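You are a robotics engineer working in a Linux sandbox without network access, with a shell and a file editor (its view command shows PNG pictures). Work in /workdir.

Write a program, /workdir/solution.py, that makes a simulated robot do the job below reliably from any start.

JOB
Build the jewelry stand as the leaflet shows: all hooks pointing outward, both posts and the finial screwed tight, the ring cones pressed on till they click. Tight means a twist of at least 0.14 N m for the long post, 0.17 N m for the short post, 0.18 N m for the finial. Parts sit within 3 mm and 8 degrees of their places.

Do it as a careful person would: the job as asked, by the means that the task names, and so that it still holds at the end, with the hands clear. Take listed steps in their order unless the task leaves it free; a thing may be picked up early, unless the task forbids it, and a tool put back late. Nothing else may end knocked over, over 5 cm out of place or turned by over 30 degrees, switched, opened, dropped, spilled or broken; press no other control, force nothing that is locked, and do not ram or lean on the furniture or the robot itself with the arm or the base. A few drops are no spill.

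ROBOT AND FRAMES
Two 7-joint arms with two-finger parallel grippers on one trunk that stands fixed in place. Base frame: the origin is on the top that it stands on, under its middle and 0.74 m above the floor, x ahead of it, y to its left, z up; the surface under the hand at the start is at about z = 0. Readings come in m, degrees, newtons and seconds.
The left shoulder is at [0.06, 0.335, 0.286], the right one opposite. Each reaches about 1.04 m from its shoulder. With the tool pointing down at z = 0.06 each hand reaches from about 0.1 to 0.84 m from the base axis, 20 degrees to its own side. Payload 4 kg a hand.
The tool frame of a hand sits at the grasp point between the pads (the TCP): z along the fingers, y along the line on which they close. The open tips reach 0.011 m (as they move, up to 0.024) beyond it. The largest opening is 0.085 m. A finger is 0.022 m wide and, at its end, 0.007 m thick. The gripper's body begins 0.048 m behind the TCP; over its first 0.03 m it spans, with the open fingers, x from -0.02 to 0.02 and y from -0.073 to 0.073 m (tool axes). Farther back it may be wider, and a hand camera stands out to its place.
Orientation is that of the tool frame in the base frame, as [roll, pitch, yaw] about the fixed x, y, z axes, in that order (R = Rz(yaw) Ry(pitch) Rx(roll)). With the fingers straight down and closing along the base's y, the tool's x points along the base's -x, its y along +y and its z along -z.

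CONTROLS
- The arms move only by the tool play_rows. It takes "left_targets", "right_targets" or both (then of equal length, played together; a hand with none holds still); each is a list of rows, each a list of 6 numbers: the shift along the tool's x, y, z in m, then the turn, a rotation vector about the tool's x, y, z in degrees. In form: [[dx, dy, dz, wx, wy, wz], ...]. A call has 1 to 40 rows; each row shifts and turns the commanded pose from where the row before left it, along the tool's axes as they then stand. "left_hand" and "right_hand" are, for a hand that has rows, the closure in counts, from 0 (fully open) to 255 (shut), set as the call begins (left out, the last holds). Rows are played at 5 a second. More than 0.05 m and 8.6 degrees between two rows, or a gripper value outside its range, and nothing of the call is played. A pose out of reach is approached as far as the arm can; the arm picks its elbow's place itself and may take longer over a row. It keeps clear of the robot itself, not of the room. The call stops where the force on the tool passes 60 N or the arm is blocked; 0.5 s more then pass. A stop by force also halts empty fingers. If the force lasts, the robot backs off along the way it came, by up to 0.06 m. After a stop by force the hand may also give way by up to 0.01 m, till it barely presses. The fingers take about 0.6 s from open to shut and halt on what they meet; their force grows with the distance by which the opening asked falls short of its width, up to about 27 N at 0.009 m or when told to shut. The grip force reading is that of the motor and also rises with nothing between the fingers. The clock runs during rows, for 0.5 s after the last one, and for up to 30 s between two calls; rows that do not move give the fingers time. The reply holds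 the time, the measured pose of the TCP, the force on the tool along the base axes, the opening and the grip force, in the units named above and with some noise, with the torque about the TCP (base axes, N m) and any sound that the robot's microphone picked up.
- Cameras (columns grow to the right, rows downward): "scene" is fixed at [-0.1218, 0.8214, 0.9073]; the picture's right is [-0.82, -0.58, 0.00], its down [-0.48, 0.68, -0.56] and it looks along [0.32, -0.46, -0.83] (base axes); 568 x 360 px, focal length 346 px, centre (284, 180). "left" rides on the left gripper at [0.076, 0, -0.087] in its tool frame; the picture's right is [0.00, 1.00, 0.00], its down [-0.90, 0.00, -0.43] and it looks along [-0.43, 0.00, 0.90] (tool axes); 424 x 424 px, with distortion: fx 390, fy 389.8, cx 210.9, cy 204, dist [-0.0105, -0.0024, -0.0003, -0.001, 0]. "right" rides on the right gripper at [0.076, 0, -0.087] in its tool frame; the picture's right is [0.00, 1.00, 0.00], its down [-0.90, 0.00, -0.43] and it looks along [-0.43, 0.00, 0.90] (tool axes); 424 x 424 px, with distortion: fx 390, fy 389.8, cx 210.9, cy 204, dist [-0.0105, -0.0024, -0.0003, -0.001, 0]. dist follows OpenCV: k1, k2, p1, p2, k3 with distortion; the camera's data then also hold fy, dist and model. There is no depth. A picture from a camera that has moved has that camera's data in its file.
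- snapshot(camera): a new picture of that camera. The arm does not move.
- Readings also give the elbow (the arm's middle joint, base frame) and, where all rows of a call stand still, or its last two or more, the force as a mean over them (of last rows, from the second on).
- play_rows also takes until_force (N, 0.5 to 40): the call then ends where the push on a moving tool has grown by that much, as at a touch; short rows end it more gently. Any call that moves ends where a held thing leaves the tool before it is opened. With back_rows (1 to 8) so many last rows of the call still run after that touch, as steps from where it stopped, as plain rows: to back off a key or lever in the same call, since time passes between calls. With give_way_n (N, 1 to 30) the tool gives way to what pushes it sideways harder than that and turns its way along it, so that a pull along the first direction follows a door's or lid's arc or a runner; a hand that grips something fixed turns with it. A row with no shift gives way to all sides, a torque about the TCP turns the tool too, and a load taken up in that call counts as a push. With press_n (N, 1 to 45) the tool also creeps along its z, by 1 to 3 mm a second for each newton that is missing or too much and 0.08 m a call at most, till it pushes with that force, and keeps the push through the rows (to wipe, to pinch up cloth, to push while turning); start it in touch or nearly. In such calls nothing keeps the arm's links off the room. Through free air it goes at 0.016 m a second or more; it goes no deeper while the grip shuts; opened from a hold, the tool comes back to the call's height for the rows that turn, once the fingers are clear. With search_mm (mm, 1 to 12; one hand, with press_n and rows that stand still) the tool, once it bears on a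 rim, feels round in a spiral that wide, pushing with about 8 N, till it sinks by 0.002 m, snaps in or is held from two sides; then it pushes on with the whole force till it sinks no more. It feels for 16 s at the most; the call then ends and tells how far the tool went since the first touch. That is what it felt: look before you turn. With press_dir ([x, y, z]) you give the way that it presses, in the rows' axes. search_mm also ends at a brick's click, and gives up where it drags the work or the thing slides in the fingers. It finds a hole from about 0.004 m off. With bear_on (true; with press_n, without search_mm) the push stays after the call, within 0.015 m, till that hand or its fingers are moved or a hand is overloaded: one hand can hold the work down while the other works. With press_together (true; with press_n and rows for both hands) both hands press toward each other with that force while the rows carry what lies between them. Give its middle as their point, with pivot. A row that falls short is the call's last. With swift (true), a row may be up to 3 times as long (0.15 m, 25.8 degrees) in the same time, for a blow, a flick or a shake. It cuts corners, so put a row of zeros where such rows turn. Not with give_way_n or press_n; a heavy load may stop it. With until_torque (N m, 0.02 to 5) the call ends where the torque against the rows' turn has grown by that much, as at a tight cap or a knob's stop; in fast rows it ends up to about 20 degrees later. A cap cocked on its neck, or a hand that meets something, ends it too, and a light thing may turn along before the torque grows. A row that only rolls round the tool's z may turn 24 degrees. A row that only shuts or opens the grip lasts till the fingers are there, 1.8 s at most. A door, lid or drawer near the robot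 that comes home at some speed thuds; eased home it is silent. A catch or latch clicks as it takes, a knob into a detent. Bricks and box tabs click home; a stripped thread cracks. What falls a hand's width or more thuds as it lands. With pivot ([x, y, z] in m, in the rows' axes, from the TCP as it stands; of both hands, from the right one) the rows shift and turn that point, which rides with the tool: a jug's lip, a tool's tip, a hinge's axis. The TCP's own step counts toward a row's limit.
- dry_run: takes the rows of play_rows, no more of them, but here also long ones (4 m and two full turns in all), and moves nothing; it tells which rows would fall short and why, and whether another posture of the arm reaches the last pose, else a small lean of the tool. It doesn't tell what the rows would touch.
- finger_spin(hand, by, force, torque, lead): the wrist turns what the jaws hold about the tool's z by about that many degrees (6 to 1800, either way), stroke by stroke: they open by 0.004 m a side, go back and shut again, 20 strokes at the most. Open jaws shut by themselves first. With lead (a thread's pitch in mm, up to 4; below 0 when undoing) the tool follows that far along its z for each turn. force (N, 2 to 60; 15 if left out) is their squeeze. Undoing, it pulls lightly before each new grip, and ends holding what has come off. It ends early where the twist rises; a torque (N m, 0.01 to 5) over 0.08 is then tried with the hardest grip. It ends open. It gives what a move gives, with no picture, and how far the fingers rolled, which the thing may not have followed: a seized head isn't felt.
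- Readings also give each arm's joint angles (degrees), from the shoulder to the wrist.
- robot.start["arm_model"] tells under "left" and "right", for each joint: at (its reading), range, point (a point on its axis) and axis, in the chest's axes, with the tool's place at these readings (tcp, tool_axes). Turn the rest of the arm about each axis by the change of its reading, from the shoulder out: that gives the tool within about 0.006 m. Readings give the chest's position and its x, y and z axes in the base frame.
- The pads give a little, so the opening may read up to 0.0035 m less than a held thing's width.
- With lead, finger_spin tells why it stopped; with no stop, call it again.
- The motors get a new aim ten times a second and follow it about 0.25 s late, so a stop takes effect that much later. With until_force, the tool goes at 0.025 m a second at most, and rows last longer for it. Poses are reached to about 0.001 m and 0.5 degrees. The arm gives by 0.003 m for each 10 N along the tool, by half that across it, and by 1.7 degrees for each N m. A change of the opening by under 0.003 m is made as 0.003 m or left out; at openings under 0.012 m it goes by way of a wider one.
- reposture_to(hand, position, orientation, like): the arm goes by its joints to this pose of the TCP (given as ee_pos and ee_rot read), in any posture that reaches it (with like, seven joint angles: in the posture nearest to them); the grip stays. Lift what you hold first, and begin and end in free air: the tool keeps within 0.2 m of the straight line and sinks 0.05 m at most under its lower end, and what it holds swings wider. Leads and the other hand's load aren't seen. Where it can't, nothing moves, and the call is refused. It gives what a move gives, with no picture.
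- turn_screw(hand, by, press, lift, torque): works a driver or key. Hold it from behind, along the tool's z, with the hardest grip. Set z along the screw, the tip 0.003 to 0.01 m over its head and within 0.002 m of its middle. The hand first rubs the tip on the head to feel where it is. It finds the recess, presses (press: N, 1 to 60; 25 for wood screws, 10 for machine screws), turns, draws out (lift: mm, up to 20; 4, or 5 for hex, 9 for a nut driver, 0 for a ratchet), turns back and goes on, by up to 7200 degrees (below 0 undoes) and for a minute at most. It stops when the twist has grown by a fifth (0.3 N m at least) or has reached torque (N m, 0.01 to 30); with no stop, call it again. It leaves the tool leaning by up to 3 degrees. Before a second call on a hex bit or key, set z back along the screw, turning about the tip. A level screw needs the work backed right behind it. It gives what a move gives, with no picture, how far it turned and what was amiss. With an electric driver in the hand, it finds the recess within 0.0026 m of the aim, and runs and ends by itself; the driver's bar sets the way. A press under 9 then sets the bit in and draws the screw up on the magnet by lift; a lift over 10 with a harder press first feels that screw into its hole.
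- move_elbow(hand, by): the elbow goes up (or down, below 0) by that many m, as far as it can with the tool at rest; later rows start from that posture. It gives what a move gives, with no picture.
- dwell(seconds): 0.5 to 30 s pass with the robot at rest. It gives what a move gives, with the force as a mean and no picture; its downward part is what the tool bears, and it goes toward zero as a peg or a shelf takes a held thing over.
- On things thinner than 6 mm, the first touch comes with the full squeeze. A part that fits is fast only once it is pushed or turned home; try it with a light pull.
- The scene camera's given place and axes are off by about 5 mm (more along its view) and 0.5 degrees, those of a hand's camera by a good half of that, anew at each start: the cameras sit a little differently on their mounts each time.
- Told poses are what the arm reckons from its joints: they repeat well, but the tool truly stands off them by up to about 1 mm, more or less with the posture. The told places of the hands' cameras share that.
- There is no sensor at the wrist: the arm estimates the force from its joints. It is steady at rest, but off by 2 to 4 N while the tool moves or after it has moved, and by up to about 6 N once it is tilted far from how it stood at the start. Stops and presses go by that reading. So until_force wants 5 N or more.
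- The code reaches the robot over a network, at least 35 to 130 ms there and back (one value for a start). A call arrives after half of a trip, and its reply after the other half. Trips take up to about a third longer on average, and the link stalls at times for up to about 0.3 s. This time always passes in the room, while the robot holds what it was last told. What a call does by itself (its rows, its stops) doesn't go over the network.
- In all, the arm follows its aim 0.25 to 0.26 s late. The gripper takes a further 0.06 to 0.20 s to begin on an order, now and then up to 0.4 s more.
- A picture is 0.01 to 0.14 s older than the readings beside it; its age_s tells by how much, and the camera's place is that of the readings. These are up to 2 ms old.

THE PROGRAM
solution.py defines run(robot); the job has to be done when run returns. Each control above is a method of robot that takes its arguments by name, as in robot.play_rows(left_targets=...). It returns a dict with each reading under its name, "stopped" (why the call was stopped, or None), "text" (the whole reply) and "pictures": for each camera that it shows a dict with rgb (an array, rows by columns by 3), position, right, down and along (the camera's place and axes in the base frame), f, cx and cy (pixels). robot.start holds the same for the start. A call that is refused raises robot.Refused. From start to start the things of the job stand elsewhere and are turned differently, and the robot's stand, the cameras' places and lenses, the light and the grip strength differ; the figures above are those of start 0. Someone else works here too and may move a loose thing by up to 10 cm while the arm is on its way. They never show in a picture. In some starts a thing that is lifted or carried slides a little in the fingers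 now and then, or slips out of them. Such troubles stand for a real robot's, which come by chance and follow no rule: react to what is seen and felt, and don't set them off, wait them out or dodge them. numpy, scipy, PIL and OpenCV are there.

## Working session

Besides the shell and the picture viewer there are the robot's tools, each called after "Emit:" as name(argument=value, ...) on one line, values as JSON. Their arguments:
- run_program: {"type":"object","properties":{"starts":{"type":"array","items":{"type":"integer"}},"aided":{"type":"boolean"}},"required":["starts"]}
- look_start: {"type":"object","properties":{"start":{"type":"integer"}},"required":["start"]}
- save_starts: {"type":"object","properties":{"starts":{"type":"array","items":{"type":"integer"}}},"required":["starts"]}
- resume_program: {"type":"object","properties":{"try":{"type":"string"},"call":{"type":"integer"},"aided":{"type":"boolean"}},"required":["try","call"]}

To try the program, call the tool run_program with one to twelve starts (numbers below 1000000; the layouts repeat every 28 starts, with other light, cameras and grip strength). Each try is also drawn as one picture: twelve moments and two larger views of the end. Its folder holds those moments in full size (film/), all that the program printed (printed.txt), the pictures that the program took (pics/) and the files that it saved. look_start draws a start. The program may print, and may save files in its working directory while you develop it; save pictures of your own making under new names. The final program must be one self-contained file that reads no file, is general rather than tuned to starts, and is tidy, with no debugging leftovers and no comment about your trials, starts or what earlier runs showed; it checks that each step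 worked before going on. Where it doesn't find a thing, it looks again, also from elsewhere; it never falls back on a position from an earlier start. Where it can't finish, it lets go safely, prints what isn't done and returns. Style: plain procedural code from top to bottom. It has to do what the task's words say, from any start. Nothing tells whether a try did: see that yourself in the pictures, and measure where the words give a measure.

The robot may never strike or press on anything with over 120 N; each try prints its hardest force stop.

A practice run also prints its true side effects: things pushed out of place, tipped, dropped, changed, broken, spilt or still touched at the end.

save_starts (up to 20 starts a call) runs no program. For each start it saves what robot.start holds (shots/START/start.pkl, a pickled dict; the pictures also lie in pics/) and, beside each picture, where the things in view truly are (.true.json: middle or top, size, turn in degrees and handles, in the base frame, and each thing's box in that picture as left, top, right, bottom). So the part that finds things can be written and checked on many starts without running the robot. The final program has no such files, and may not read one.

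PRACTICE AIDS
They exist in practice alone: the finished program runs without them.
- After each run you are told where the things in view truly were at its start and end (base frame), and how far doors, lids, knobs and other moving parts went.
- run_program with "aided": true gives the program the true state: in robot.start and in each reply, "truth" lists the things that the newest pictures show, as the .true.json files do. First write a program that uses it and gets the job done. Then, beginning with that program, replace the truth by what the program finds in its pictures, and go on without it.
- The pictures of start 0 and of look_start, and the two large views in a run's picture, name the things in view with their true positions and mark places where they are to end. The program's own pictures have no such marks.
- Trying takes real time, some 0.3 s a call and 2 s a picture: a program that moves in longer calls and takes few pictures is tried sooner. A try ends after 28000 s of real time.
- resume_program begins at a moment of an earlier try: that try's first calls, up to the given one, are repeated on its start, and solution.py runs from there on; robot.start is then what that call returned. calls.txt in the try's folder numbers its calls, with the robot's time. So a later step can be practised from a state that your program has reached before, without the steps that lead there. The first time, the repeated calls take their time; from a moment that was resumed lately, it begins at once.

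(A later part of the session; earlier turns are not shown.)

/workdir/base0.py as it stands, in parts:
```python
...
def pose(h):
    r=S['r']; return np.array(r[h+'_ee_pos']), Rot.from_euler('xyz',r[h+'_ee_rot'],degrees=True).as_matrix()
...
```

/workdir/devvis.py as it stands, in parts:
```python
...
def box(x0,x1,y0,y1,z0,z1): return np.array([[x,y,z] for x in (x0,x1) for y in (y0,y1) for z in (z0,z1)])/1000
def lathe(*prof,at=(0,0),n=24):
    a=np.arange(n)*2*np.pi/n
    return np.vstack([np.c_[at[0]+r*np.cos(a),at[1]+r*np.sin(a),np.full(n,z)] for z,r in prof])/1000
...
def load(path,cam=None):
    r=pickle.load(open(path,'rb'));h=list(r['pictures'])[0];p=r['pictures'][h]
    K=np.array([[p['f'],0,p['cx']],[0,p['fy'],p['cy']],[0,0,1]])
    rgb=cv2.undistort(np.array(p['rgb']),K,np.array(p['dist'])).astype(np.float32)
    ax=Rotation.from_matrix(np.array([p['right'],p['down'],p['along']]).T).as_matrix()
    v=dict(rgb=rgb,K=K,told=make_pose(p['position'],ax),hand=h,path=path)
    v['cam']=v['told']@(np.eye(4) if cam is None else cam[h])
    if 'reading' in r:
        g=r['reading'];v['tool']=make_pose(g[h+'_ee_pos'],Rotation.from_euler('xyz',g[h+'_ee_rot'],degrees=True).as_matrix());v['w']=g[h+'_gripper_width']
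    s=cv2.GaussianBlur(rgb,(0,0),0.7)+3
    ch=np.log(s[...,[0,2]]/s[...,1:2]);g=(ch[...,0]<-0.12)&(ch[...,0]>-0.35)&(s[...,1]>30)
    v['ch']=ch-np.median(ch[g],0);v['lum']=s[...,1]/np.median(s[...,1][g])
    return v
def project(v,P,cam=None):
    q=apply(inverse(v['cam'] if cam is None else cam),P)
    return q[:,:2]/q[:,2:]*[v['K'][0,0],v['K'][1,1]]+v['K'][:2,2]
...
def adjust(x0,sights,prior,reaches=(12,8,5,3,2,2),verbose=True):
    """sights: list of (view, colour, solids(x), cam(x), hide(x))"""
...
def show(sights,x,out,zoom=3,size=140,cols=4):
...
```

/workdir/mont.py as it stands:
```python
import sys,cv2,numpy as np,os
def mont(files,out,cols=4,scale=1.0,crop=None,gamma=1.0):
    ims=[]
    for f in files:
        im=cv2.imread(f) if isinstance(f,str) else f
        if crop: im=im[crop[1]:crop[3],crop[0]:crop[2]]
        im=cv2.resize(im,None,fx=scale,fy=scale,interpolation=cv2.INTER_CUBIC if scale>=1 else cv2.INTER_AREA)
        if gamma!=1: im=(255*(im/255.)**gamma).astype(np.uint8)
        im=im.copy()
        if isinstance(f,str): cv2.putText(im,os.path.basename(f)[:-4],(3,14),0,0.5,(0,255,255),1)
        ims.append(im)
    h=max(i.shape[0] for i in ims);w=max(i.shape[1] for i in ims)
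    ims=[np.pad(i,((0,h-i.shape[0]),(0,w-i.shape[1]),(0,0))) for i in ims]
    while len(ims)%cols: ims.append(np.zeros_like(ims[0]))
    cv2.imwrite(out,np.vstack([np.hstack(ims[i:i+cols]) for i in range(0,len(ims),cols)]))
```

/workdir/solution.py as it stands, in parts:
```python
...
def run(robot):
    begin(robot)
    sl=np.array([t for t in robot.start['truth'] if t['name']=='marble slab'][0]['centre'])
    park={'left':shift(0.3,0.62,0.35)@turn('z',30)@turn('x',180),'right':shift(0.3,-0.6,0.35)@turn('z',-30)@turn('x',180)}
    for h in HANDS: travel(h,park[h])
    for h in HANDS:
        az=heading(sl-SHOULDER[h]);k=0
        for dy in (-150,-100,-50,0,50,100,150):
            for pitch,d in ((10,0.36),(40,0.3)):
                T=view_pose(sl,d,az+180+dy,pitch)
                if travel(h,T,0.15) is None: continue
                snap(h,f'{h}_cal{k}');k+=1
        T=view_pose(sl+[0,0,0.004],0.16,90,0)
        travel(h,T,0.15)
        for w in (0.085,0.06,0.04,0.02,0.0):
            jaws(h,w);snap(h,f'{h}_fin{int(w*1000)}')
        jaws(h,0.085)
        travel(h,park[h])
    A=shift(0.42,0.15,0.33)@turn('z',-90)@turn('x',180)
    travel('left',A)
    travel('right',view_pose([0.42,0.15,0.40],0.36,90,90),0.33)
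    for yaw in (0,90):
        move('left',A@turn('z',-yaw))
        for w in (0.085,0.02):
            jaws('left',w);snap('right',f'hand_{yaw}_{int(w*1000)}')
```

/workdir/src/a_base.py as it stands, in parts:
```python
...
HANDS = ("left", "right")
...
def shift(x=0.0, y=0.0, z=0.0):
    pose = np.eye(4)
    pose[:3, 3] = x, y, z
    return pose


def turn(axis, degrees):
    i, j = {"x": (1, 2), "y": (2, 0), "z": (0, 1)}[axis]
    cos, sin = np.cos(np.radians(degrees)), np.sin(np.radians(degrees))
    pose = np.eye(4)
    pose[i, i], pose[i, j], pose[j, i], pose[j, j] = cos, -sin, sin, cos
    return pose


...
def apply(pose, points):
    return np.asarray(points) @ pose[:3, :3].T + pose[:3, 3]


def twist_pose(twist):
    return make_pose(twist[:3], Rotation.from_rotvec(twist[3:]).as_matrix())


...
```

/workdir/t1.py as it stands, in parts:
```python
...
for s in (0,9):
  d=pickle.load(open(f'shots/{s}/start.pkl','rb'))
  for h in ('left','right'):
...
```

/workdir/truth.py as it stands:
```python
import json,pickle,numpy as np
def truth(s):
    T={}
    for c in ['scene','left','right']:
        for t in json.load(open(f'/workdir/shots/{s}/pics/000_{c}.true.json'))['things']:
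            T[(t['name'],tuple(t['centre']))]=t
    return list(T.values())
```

View /workdir/tmp/a.png

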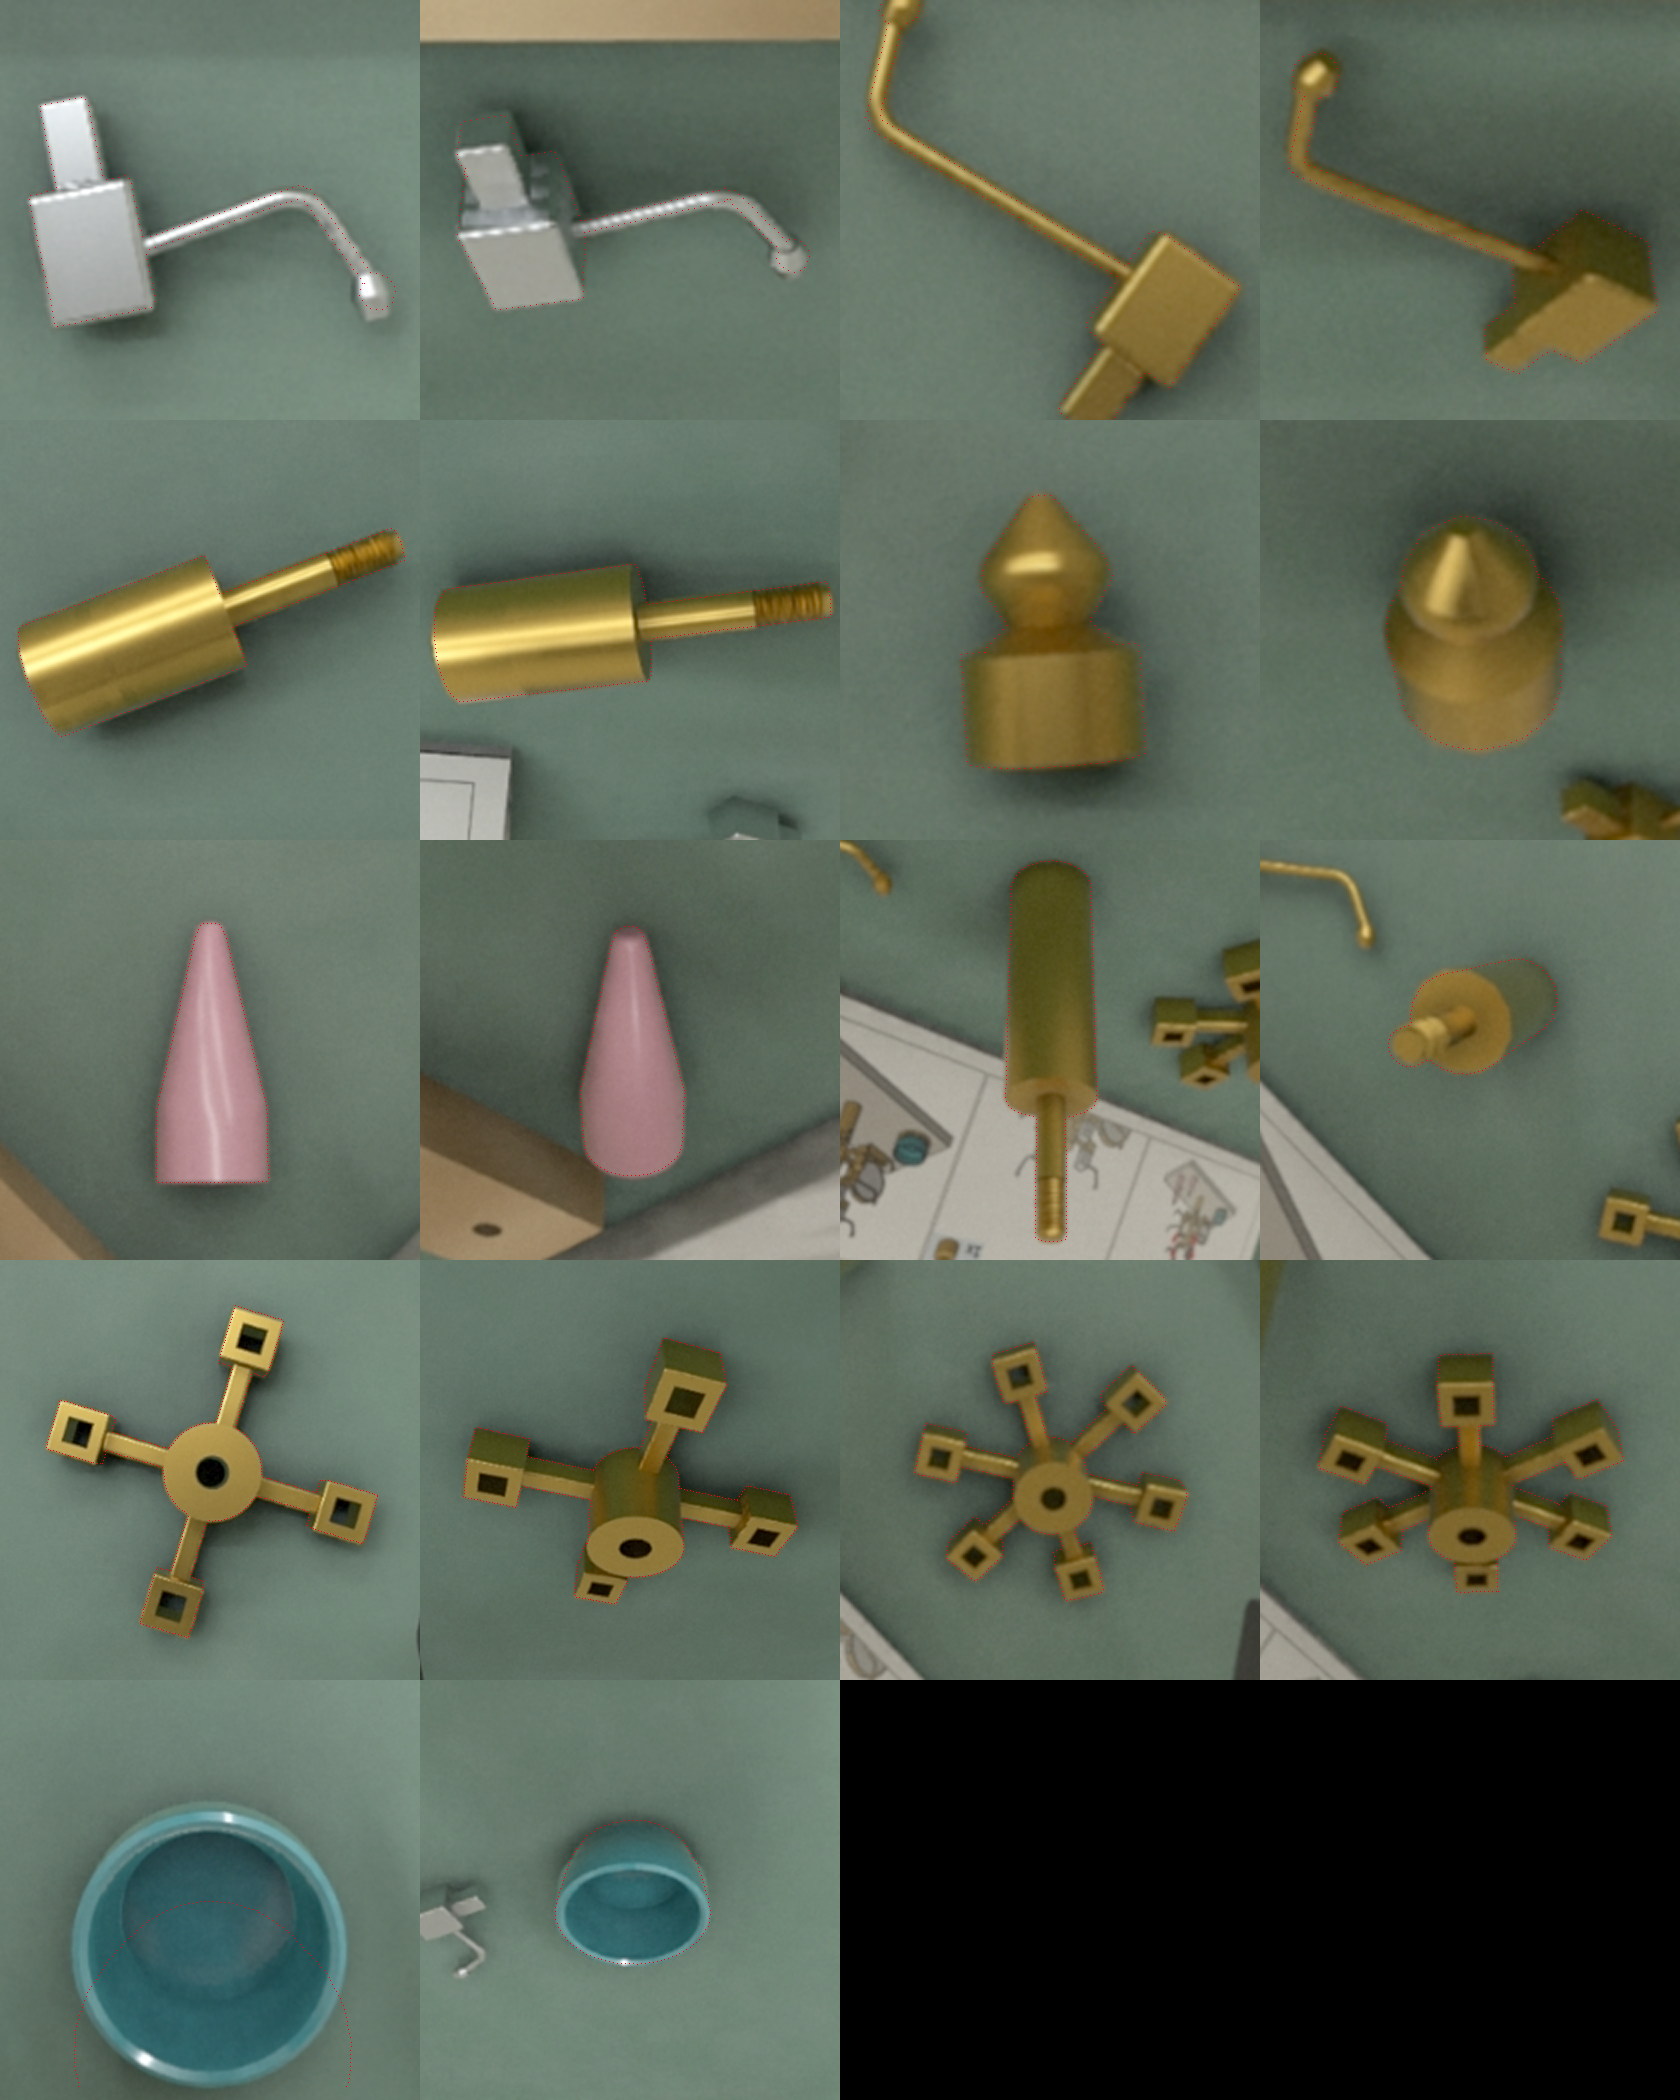

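```bash
cd /workdir; cat > t6.py <<'EOF'
from devvis import *
CAL,M=pickle.load(open('tmp/cal2.pkl','rb'))
for s,h in((6,'right'),(22,'right'),(22,'left')):
    y=CAL[s,h];C={h:twist_pose(y[:6])};T=shift(y[6],y[7],0)@turn('z',y[8])
    V=[load(p,C) for p in sorted(glob.glob(f'runs/007_start{s}/{h}_cal*.pkl'))]
    def go(name,shape,x0,pr):
        S=[(v,'brass',lambda x:[apply(T,q) for q in shape(x)],lambda x,v=v:v['cam'],None) for v in V]
        x=adjust(x0,S,pr,verbose=False);print(name,x.round(2))
    for at in((0,0),(125,0),(90,40),(90,-40)):
        go('peg',lambda x:[lathe((18,x[2]),(x[3],x[2]),at=x[:2])],[*at,3,28],[3,3,1,2])
    go('ring',lambda x:[lathe((18,x[2]),(x[3],x[2]),at=x[:2])],[-110,-33,25,24],[3,3,1,2])
    go('slot',lambda x:[box(x[0]-x[2],x[0]+x[2],x[1]-x[3],x[1]+x[3],18,x[4])],[-105,42,19,6,31],[3,3,2,2,2])
d='runs/005_start0/';C=pickle.load(open('tmp/c0.pkl','rb'))
IM=[]
def go(name,names,col,shape,pose,x0,pr,size=140,zoom=3):
    V=[load(d+n+'.pkl',C) if isinstance(n,str) else n for n in names]
    S=[(v,col,lambda x:[apply(pose(x),s) for s in shape(x[4:])],lambda x,v=v:v['cam'],None) for v in V]
    x=adjust(x0,S,pr);print(name,x[:2]*1000,x[2:].round(2));IM.extend(show(S,x,None,zoom,size)[:3]);return x
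up=lambda x:shift(x[0],x[1],x[3]/1000)@turn('z',x[2]);P=[.003,.003,3,.3]
go('mirror',['mirror_0','mirror_1','mirror_2','slot_1'],'wood',lambda g:[apply(shift(z=g[1]/1000)@turn('x',90),lathe((-g[2],g[0]),(g[2],g[0]),n=40)),box(-g[3],g[3],-g[4],g[4],0,g[5])],up,[.369,.499,-87,0,32,50,4,35,25,13],P+[2]*6,210,2)
go('rack4',['shook_0','mirror_0','slot_1','pegs_1','dish_1'],'wood',lambda g:[box(-g[0],g[0],-g[1],g[1],0,g[2])],up,[.25,.64,-90,0,100,23,20],[.01,.01,3,.3,5,3,3],420,1)
for n,o in(('slot_0',(100,140)),('slot_1',(80,140)),('pegs_1',(160,110)),('stud_1',(140,140))):
    v=load(d+n+'.pkl',C);IM.append(cv2.resize(v['rgb'][o[1]:o[1]+140,o[0]:o[0]+140,::-1].astype(np.uint8),None,fx=3,fy=3,interpolation=cv2.INTER_CUBIC))
mont(IM,'tmp/a.png')
EOF
python3 t6.py
```

```text
peg [-0.16  0.12  3.64 29.13]
peg [125.14   0.07   2.68  24.81]
peg [90.04 40.1   2.71 24.73]
peg [ 90.09 -40.     2.7   24.75]
ring [-108.19  -27.97   26.98   24.52]
slot [-100.29   46.19   20.56    6.92   32.36]
peg [-0.17  0.18  3.65 29.26]
peg [125.17   0.16   2.74  24.72]
peg [90.05 40.24  2.79 24.72]
peg [ 90.07 -39.97   2.72  24.66]
ring [-108.3   -27.99   27.04   24.63]
slot [-100.38   46.26   20.63    7.     32.43]
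peg [-0.27  0.18  3.68 28.7 ]
peg [125.03   0.11   2.66  24.53]
peg [89.9  40.13  2.73 24.57]
peg [ 89.98 -39.99   2.7   24.15]
ring [-108.36  -27.92   27.17   23.55]
slot [-100.48   46.28   20.62    7.18   31.64]
res [0.3, 0.17, 0.2, 0.51]
mirror [369.923  499.3217] [-87.34   0.36  32.1   50.     4.01  34.94  24.86  13.66]
res [None, 0.11, 0.59, 0.53, 0.65]
rack4 [246.3187 638.5105] [-92.55  -0.05 107.14  23.82  15.51]
```

View /workdir/tmp/a.png

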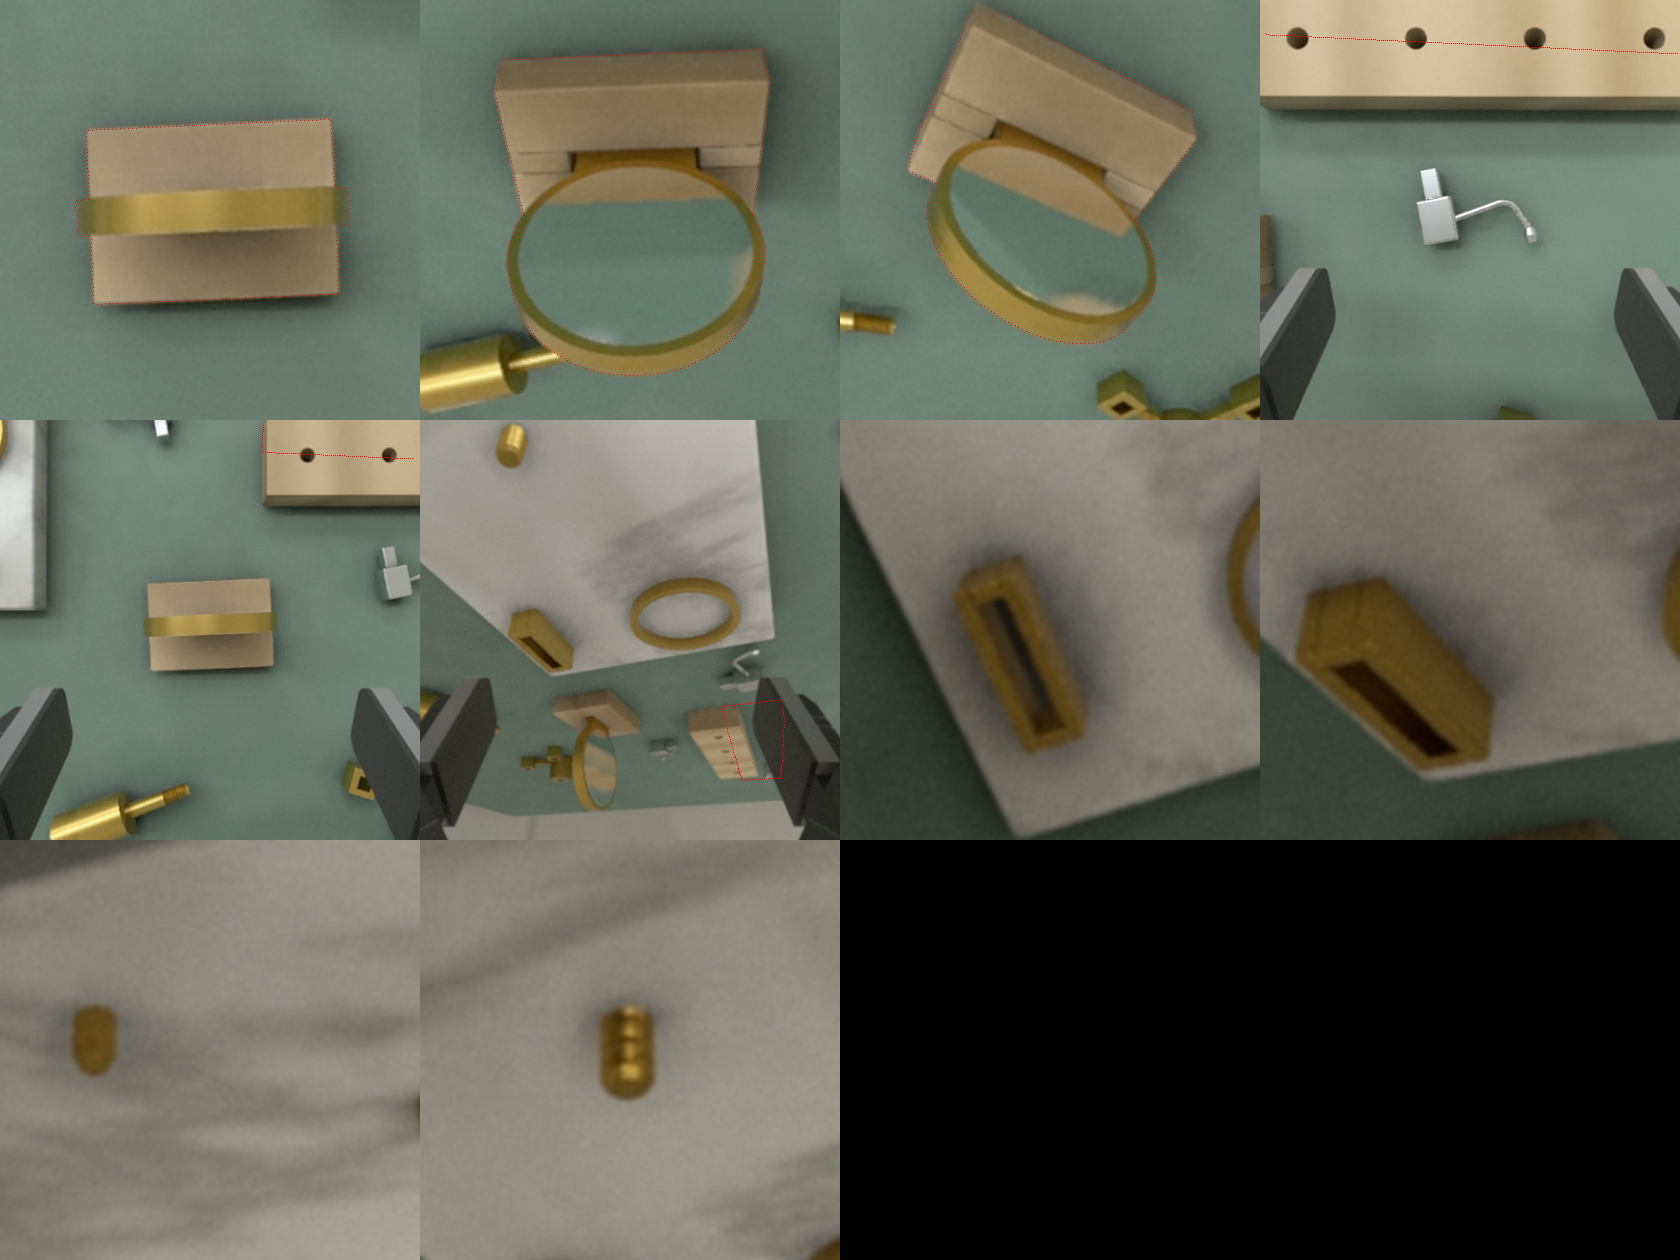

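```bash
cd /workdir; cat > t7.py <<'EOF'
from devvis import *
ims=[]
xs=np.arange(1.15,-0.35,-0.006);ys=np.arange(1.27,-1.27,-0.006)
X,Y=np.meshgrid(xs,ys,indexing='ij');P=np.c_[X.ravel(),Y.ravel(),0*X.ravel()]
for s in range(28):
    d=pickle.load(open(f'shots/{s}/start.pkl','rb'));p=d['pictures']['scene']
    q=(P-p['position'])@np.array([p['right'],p['down'],p['along']]).T
    uv=(q[:,:2]/np.maximum(q[:,2:],.01)*p['f']+[p['cx'],p['cy']]).reshape(*X.shape,2).astype(np.float32)
    im=cv2.remap(np.array(p['rgb']),uv[...,0],uv[...,1],cv2.INTER_LINEAR)[...,::-1].copy()
    F=lambda x,y:(int((1.27-y)/.006),int((1.15-x)/.006))
    for y in(.33,-.33):
        cv2.circle(im,F(.06,y),8,(0,0,255),1);cv2.circle(im,F(.06,y),int(.5/.006),(0,0,255),1)
    cv2.putText(im,str(s),(3,14),0,.5,(0,255,255));ims.append(im)
mont(ims,'tmp/a.png')
EOF
python3 t7.py
```

```text
(no output)
```

View /workdir/tmp/a.png

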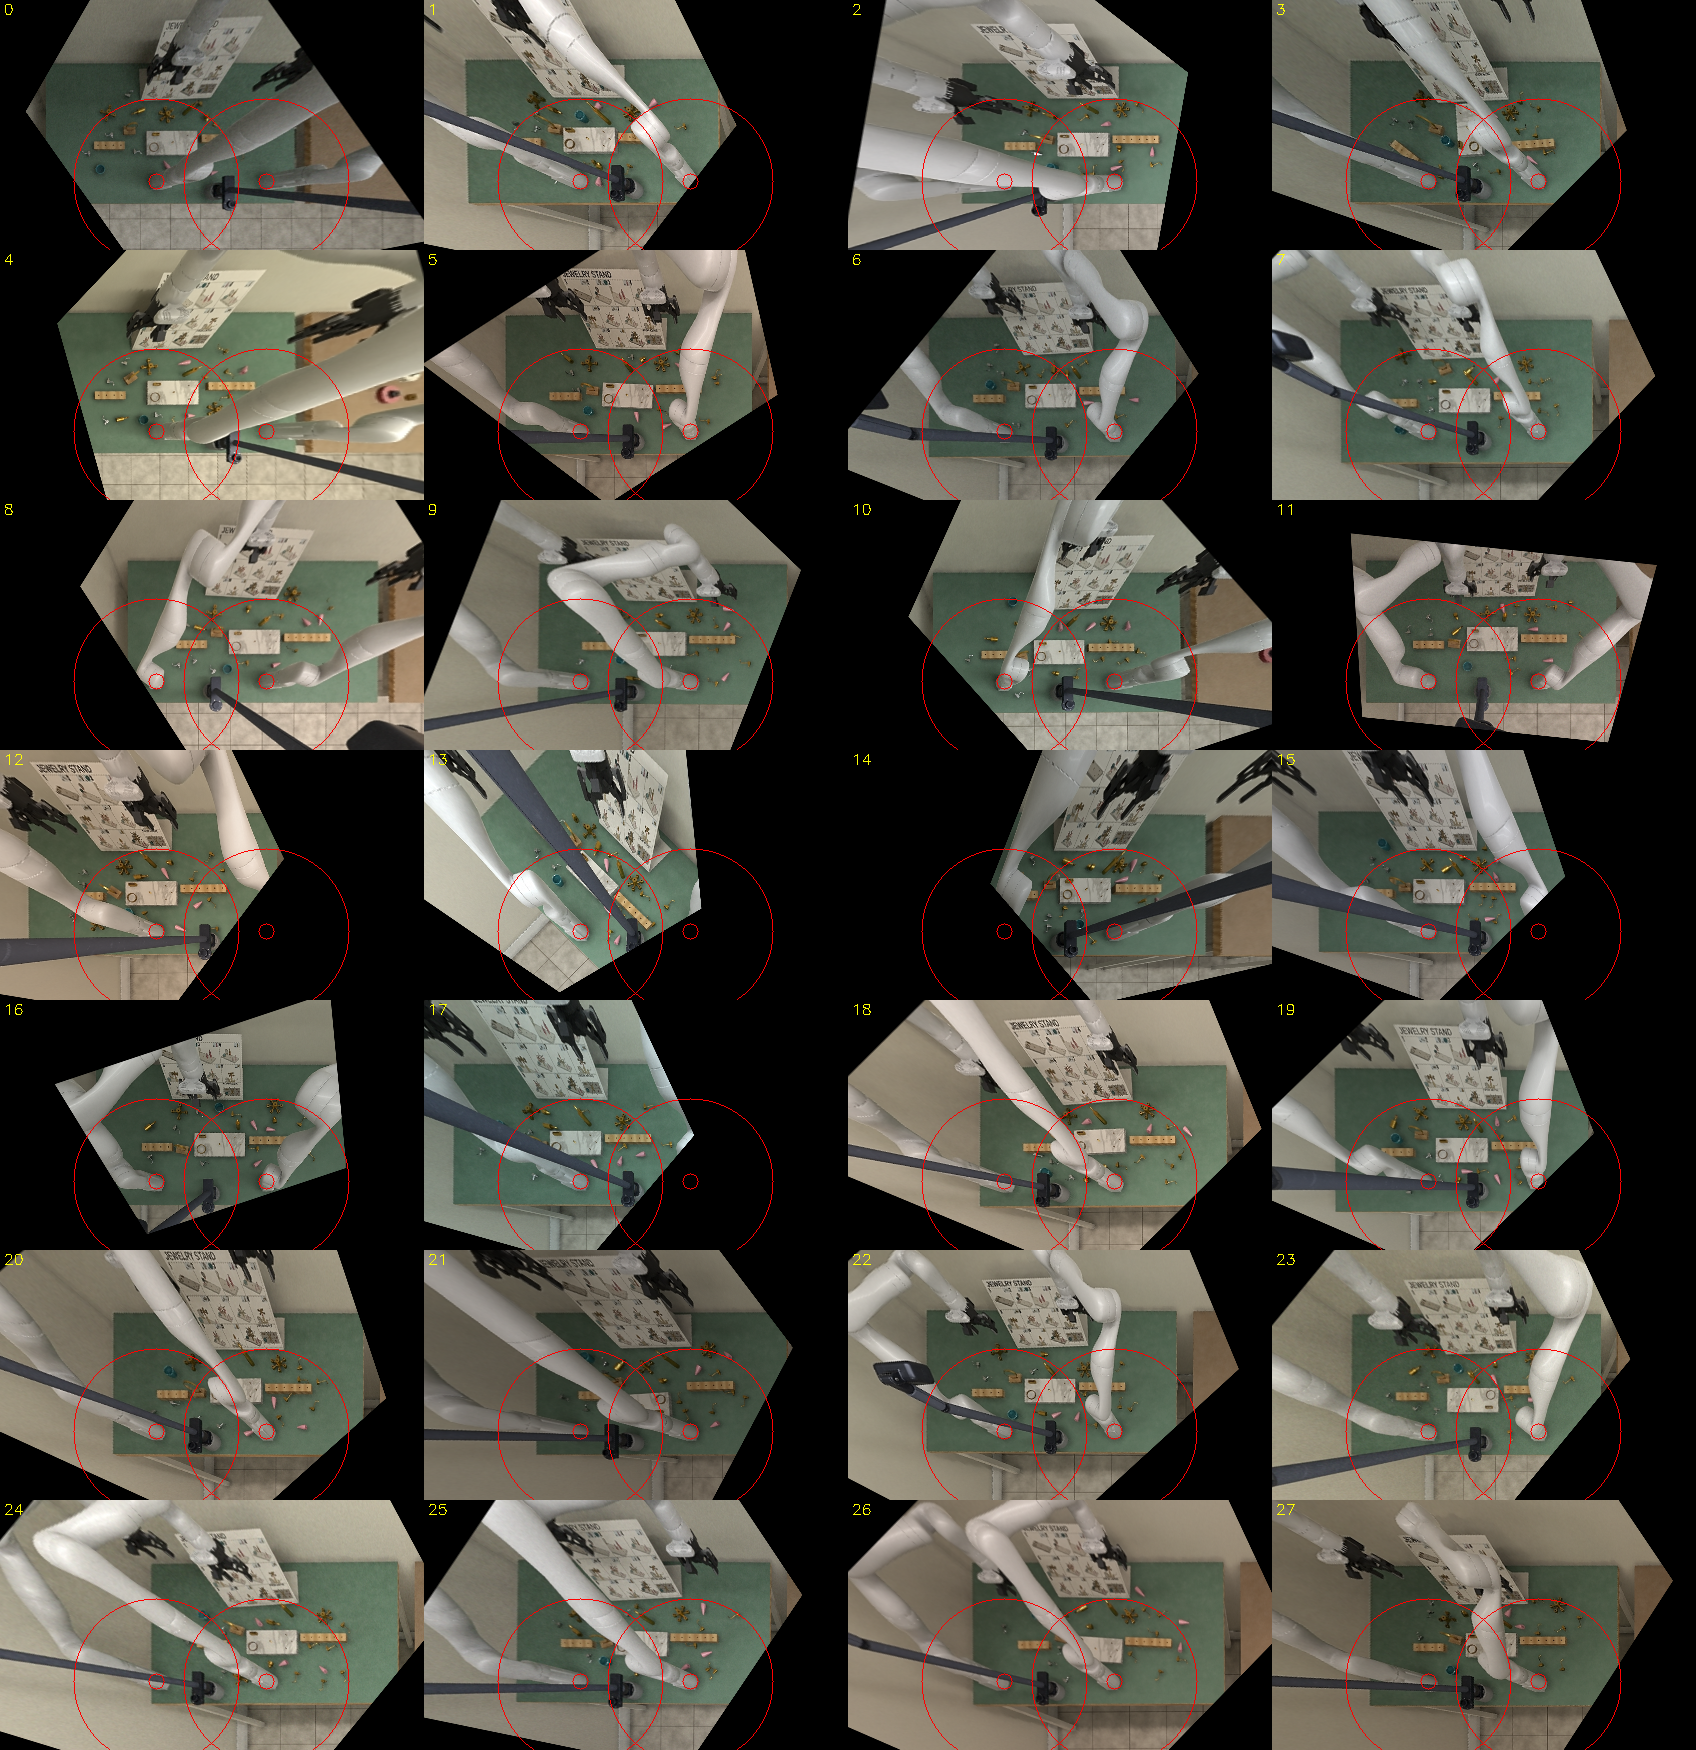

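```bash
cd /workdir; cat > t8.py <<'EOF'
from devvis import *
from truth import truth
from collections import defaultdict
D=defaultdict(list)
for s in range(28):
    d=pickle.load(open(f'shots/{s}/start.pkl','rb'))
    for h in HANDS:
        pickle.dump({'pictures':{h:d['pictures'][h]}},open('tmp/x.pkl','wb'));v=load('tmp/x.pkl')
        im=np.dstack([v['ch'],v['lum']]);im[255:,:95]=0;im[255:,335:]=0
        for t in truth(s):
            c=np.array(t['centre']);uv=project(v,c[None])[0]
            if not(30<uv[0]<394 and 30<uv[1]<(394 if 130<uv[0]<300 else 230)):continue
            r=int(max(t['size'])*0.45*390/0.42);u=uv.astype(int)
            if t['name']=='marble slab':r=45
            p=im[max(0,u[1]-r):u[1]+r,max(0,u[0]-r):u[0]+r]
            m=cv2.erode((np.hypot(p[...,0],p[...,1])>0.12).astype(np.uint8),np.ones((3,3)))>0
            D[t['name']].append(p[m])
        D['all'].append(im[::3,::3].reshape(-1,3))
ims=[]
for k,p in D.items():
    p=np.vstack(p);H=np.histogram2d(-p[:,1],p[:,0],bins=(220,160),range=((-.6,1.6),(-.8,.8)))[0]
    im=cv2.applyColorMap((255*np.log1p(H)/np.log1p(H.max())).astype(np.uint8),cv2.COLORMAP_JET);im=cv2.resize(im,None,fx=2,fy=2,interpolation=0)
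    im[20::40,::4]=255;im[::4,::40]=255;im[120]=255;im[:,160]=255;cv2.putText(im,k,(3,14),0,.5,(255,255,255));ims.append(im)
    print(k,np.percentile(p[:,2],[2,20,50,80,98]).round(2))
mont(ims,'tmp/a.png',5)
EOF
python3 t8.py
```

```text
two-sided mirror [0.58 0.89 1.09 1.19 1.59]
four-way hub [0.24 0.57 0.82 0.99 1.12]
short hook [0.92 1.14 1.26 1.37 1.61]
all [0.   0.66 1.01 1.25 1.86]
long hook [0.47 0.79 0.93 1.09 1.39]
long post [0.53 0.59 0.68 0.92 1.69]
six-way hub [0.23 0.59 0.83 0.96 1.11]
ring cone [0.73 0.99 1.17 1.35 1.69]
earring dish [0.48 0.6  0.7  0.83 1.33]
short post [0.52 0.71 0.93 1.34 2.03]
```

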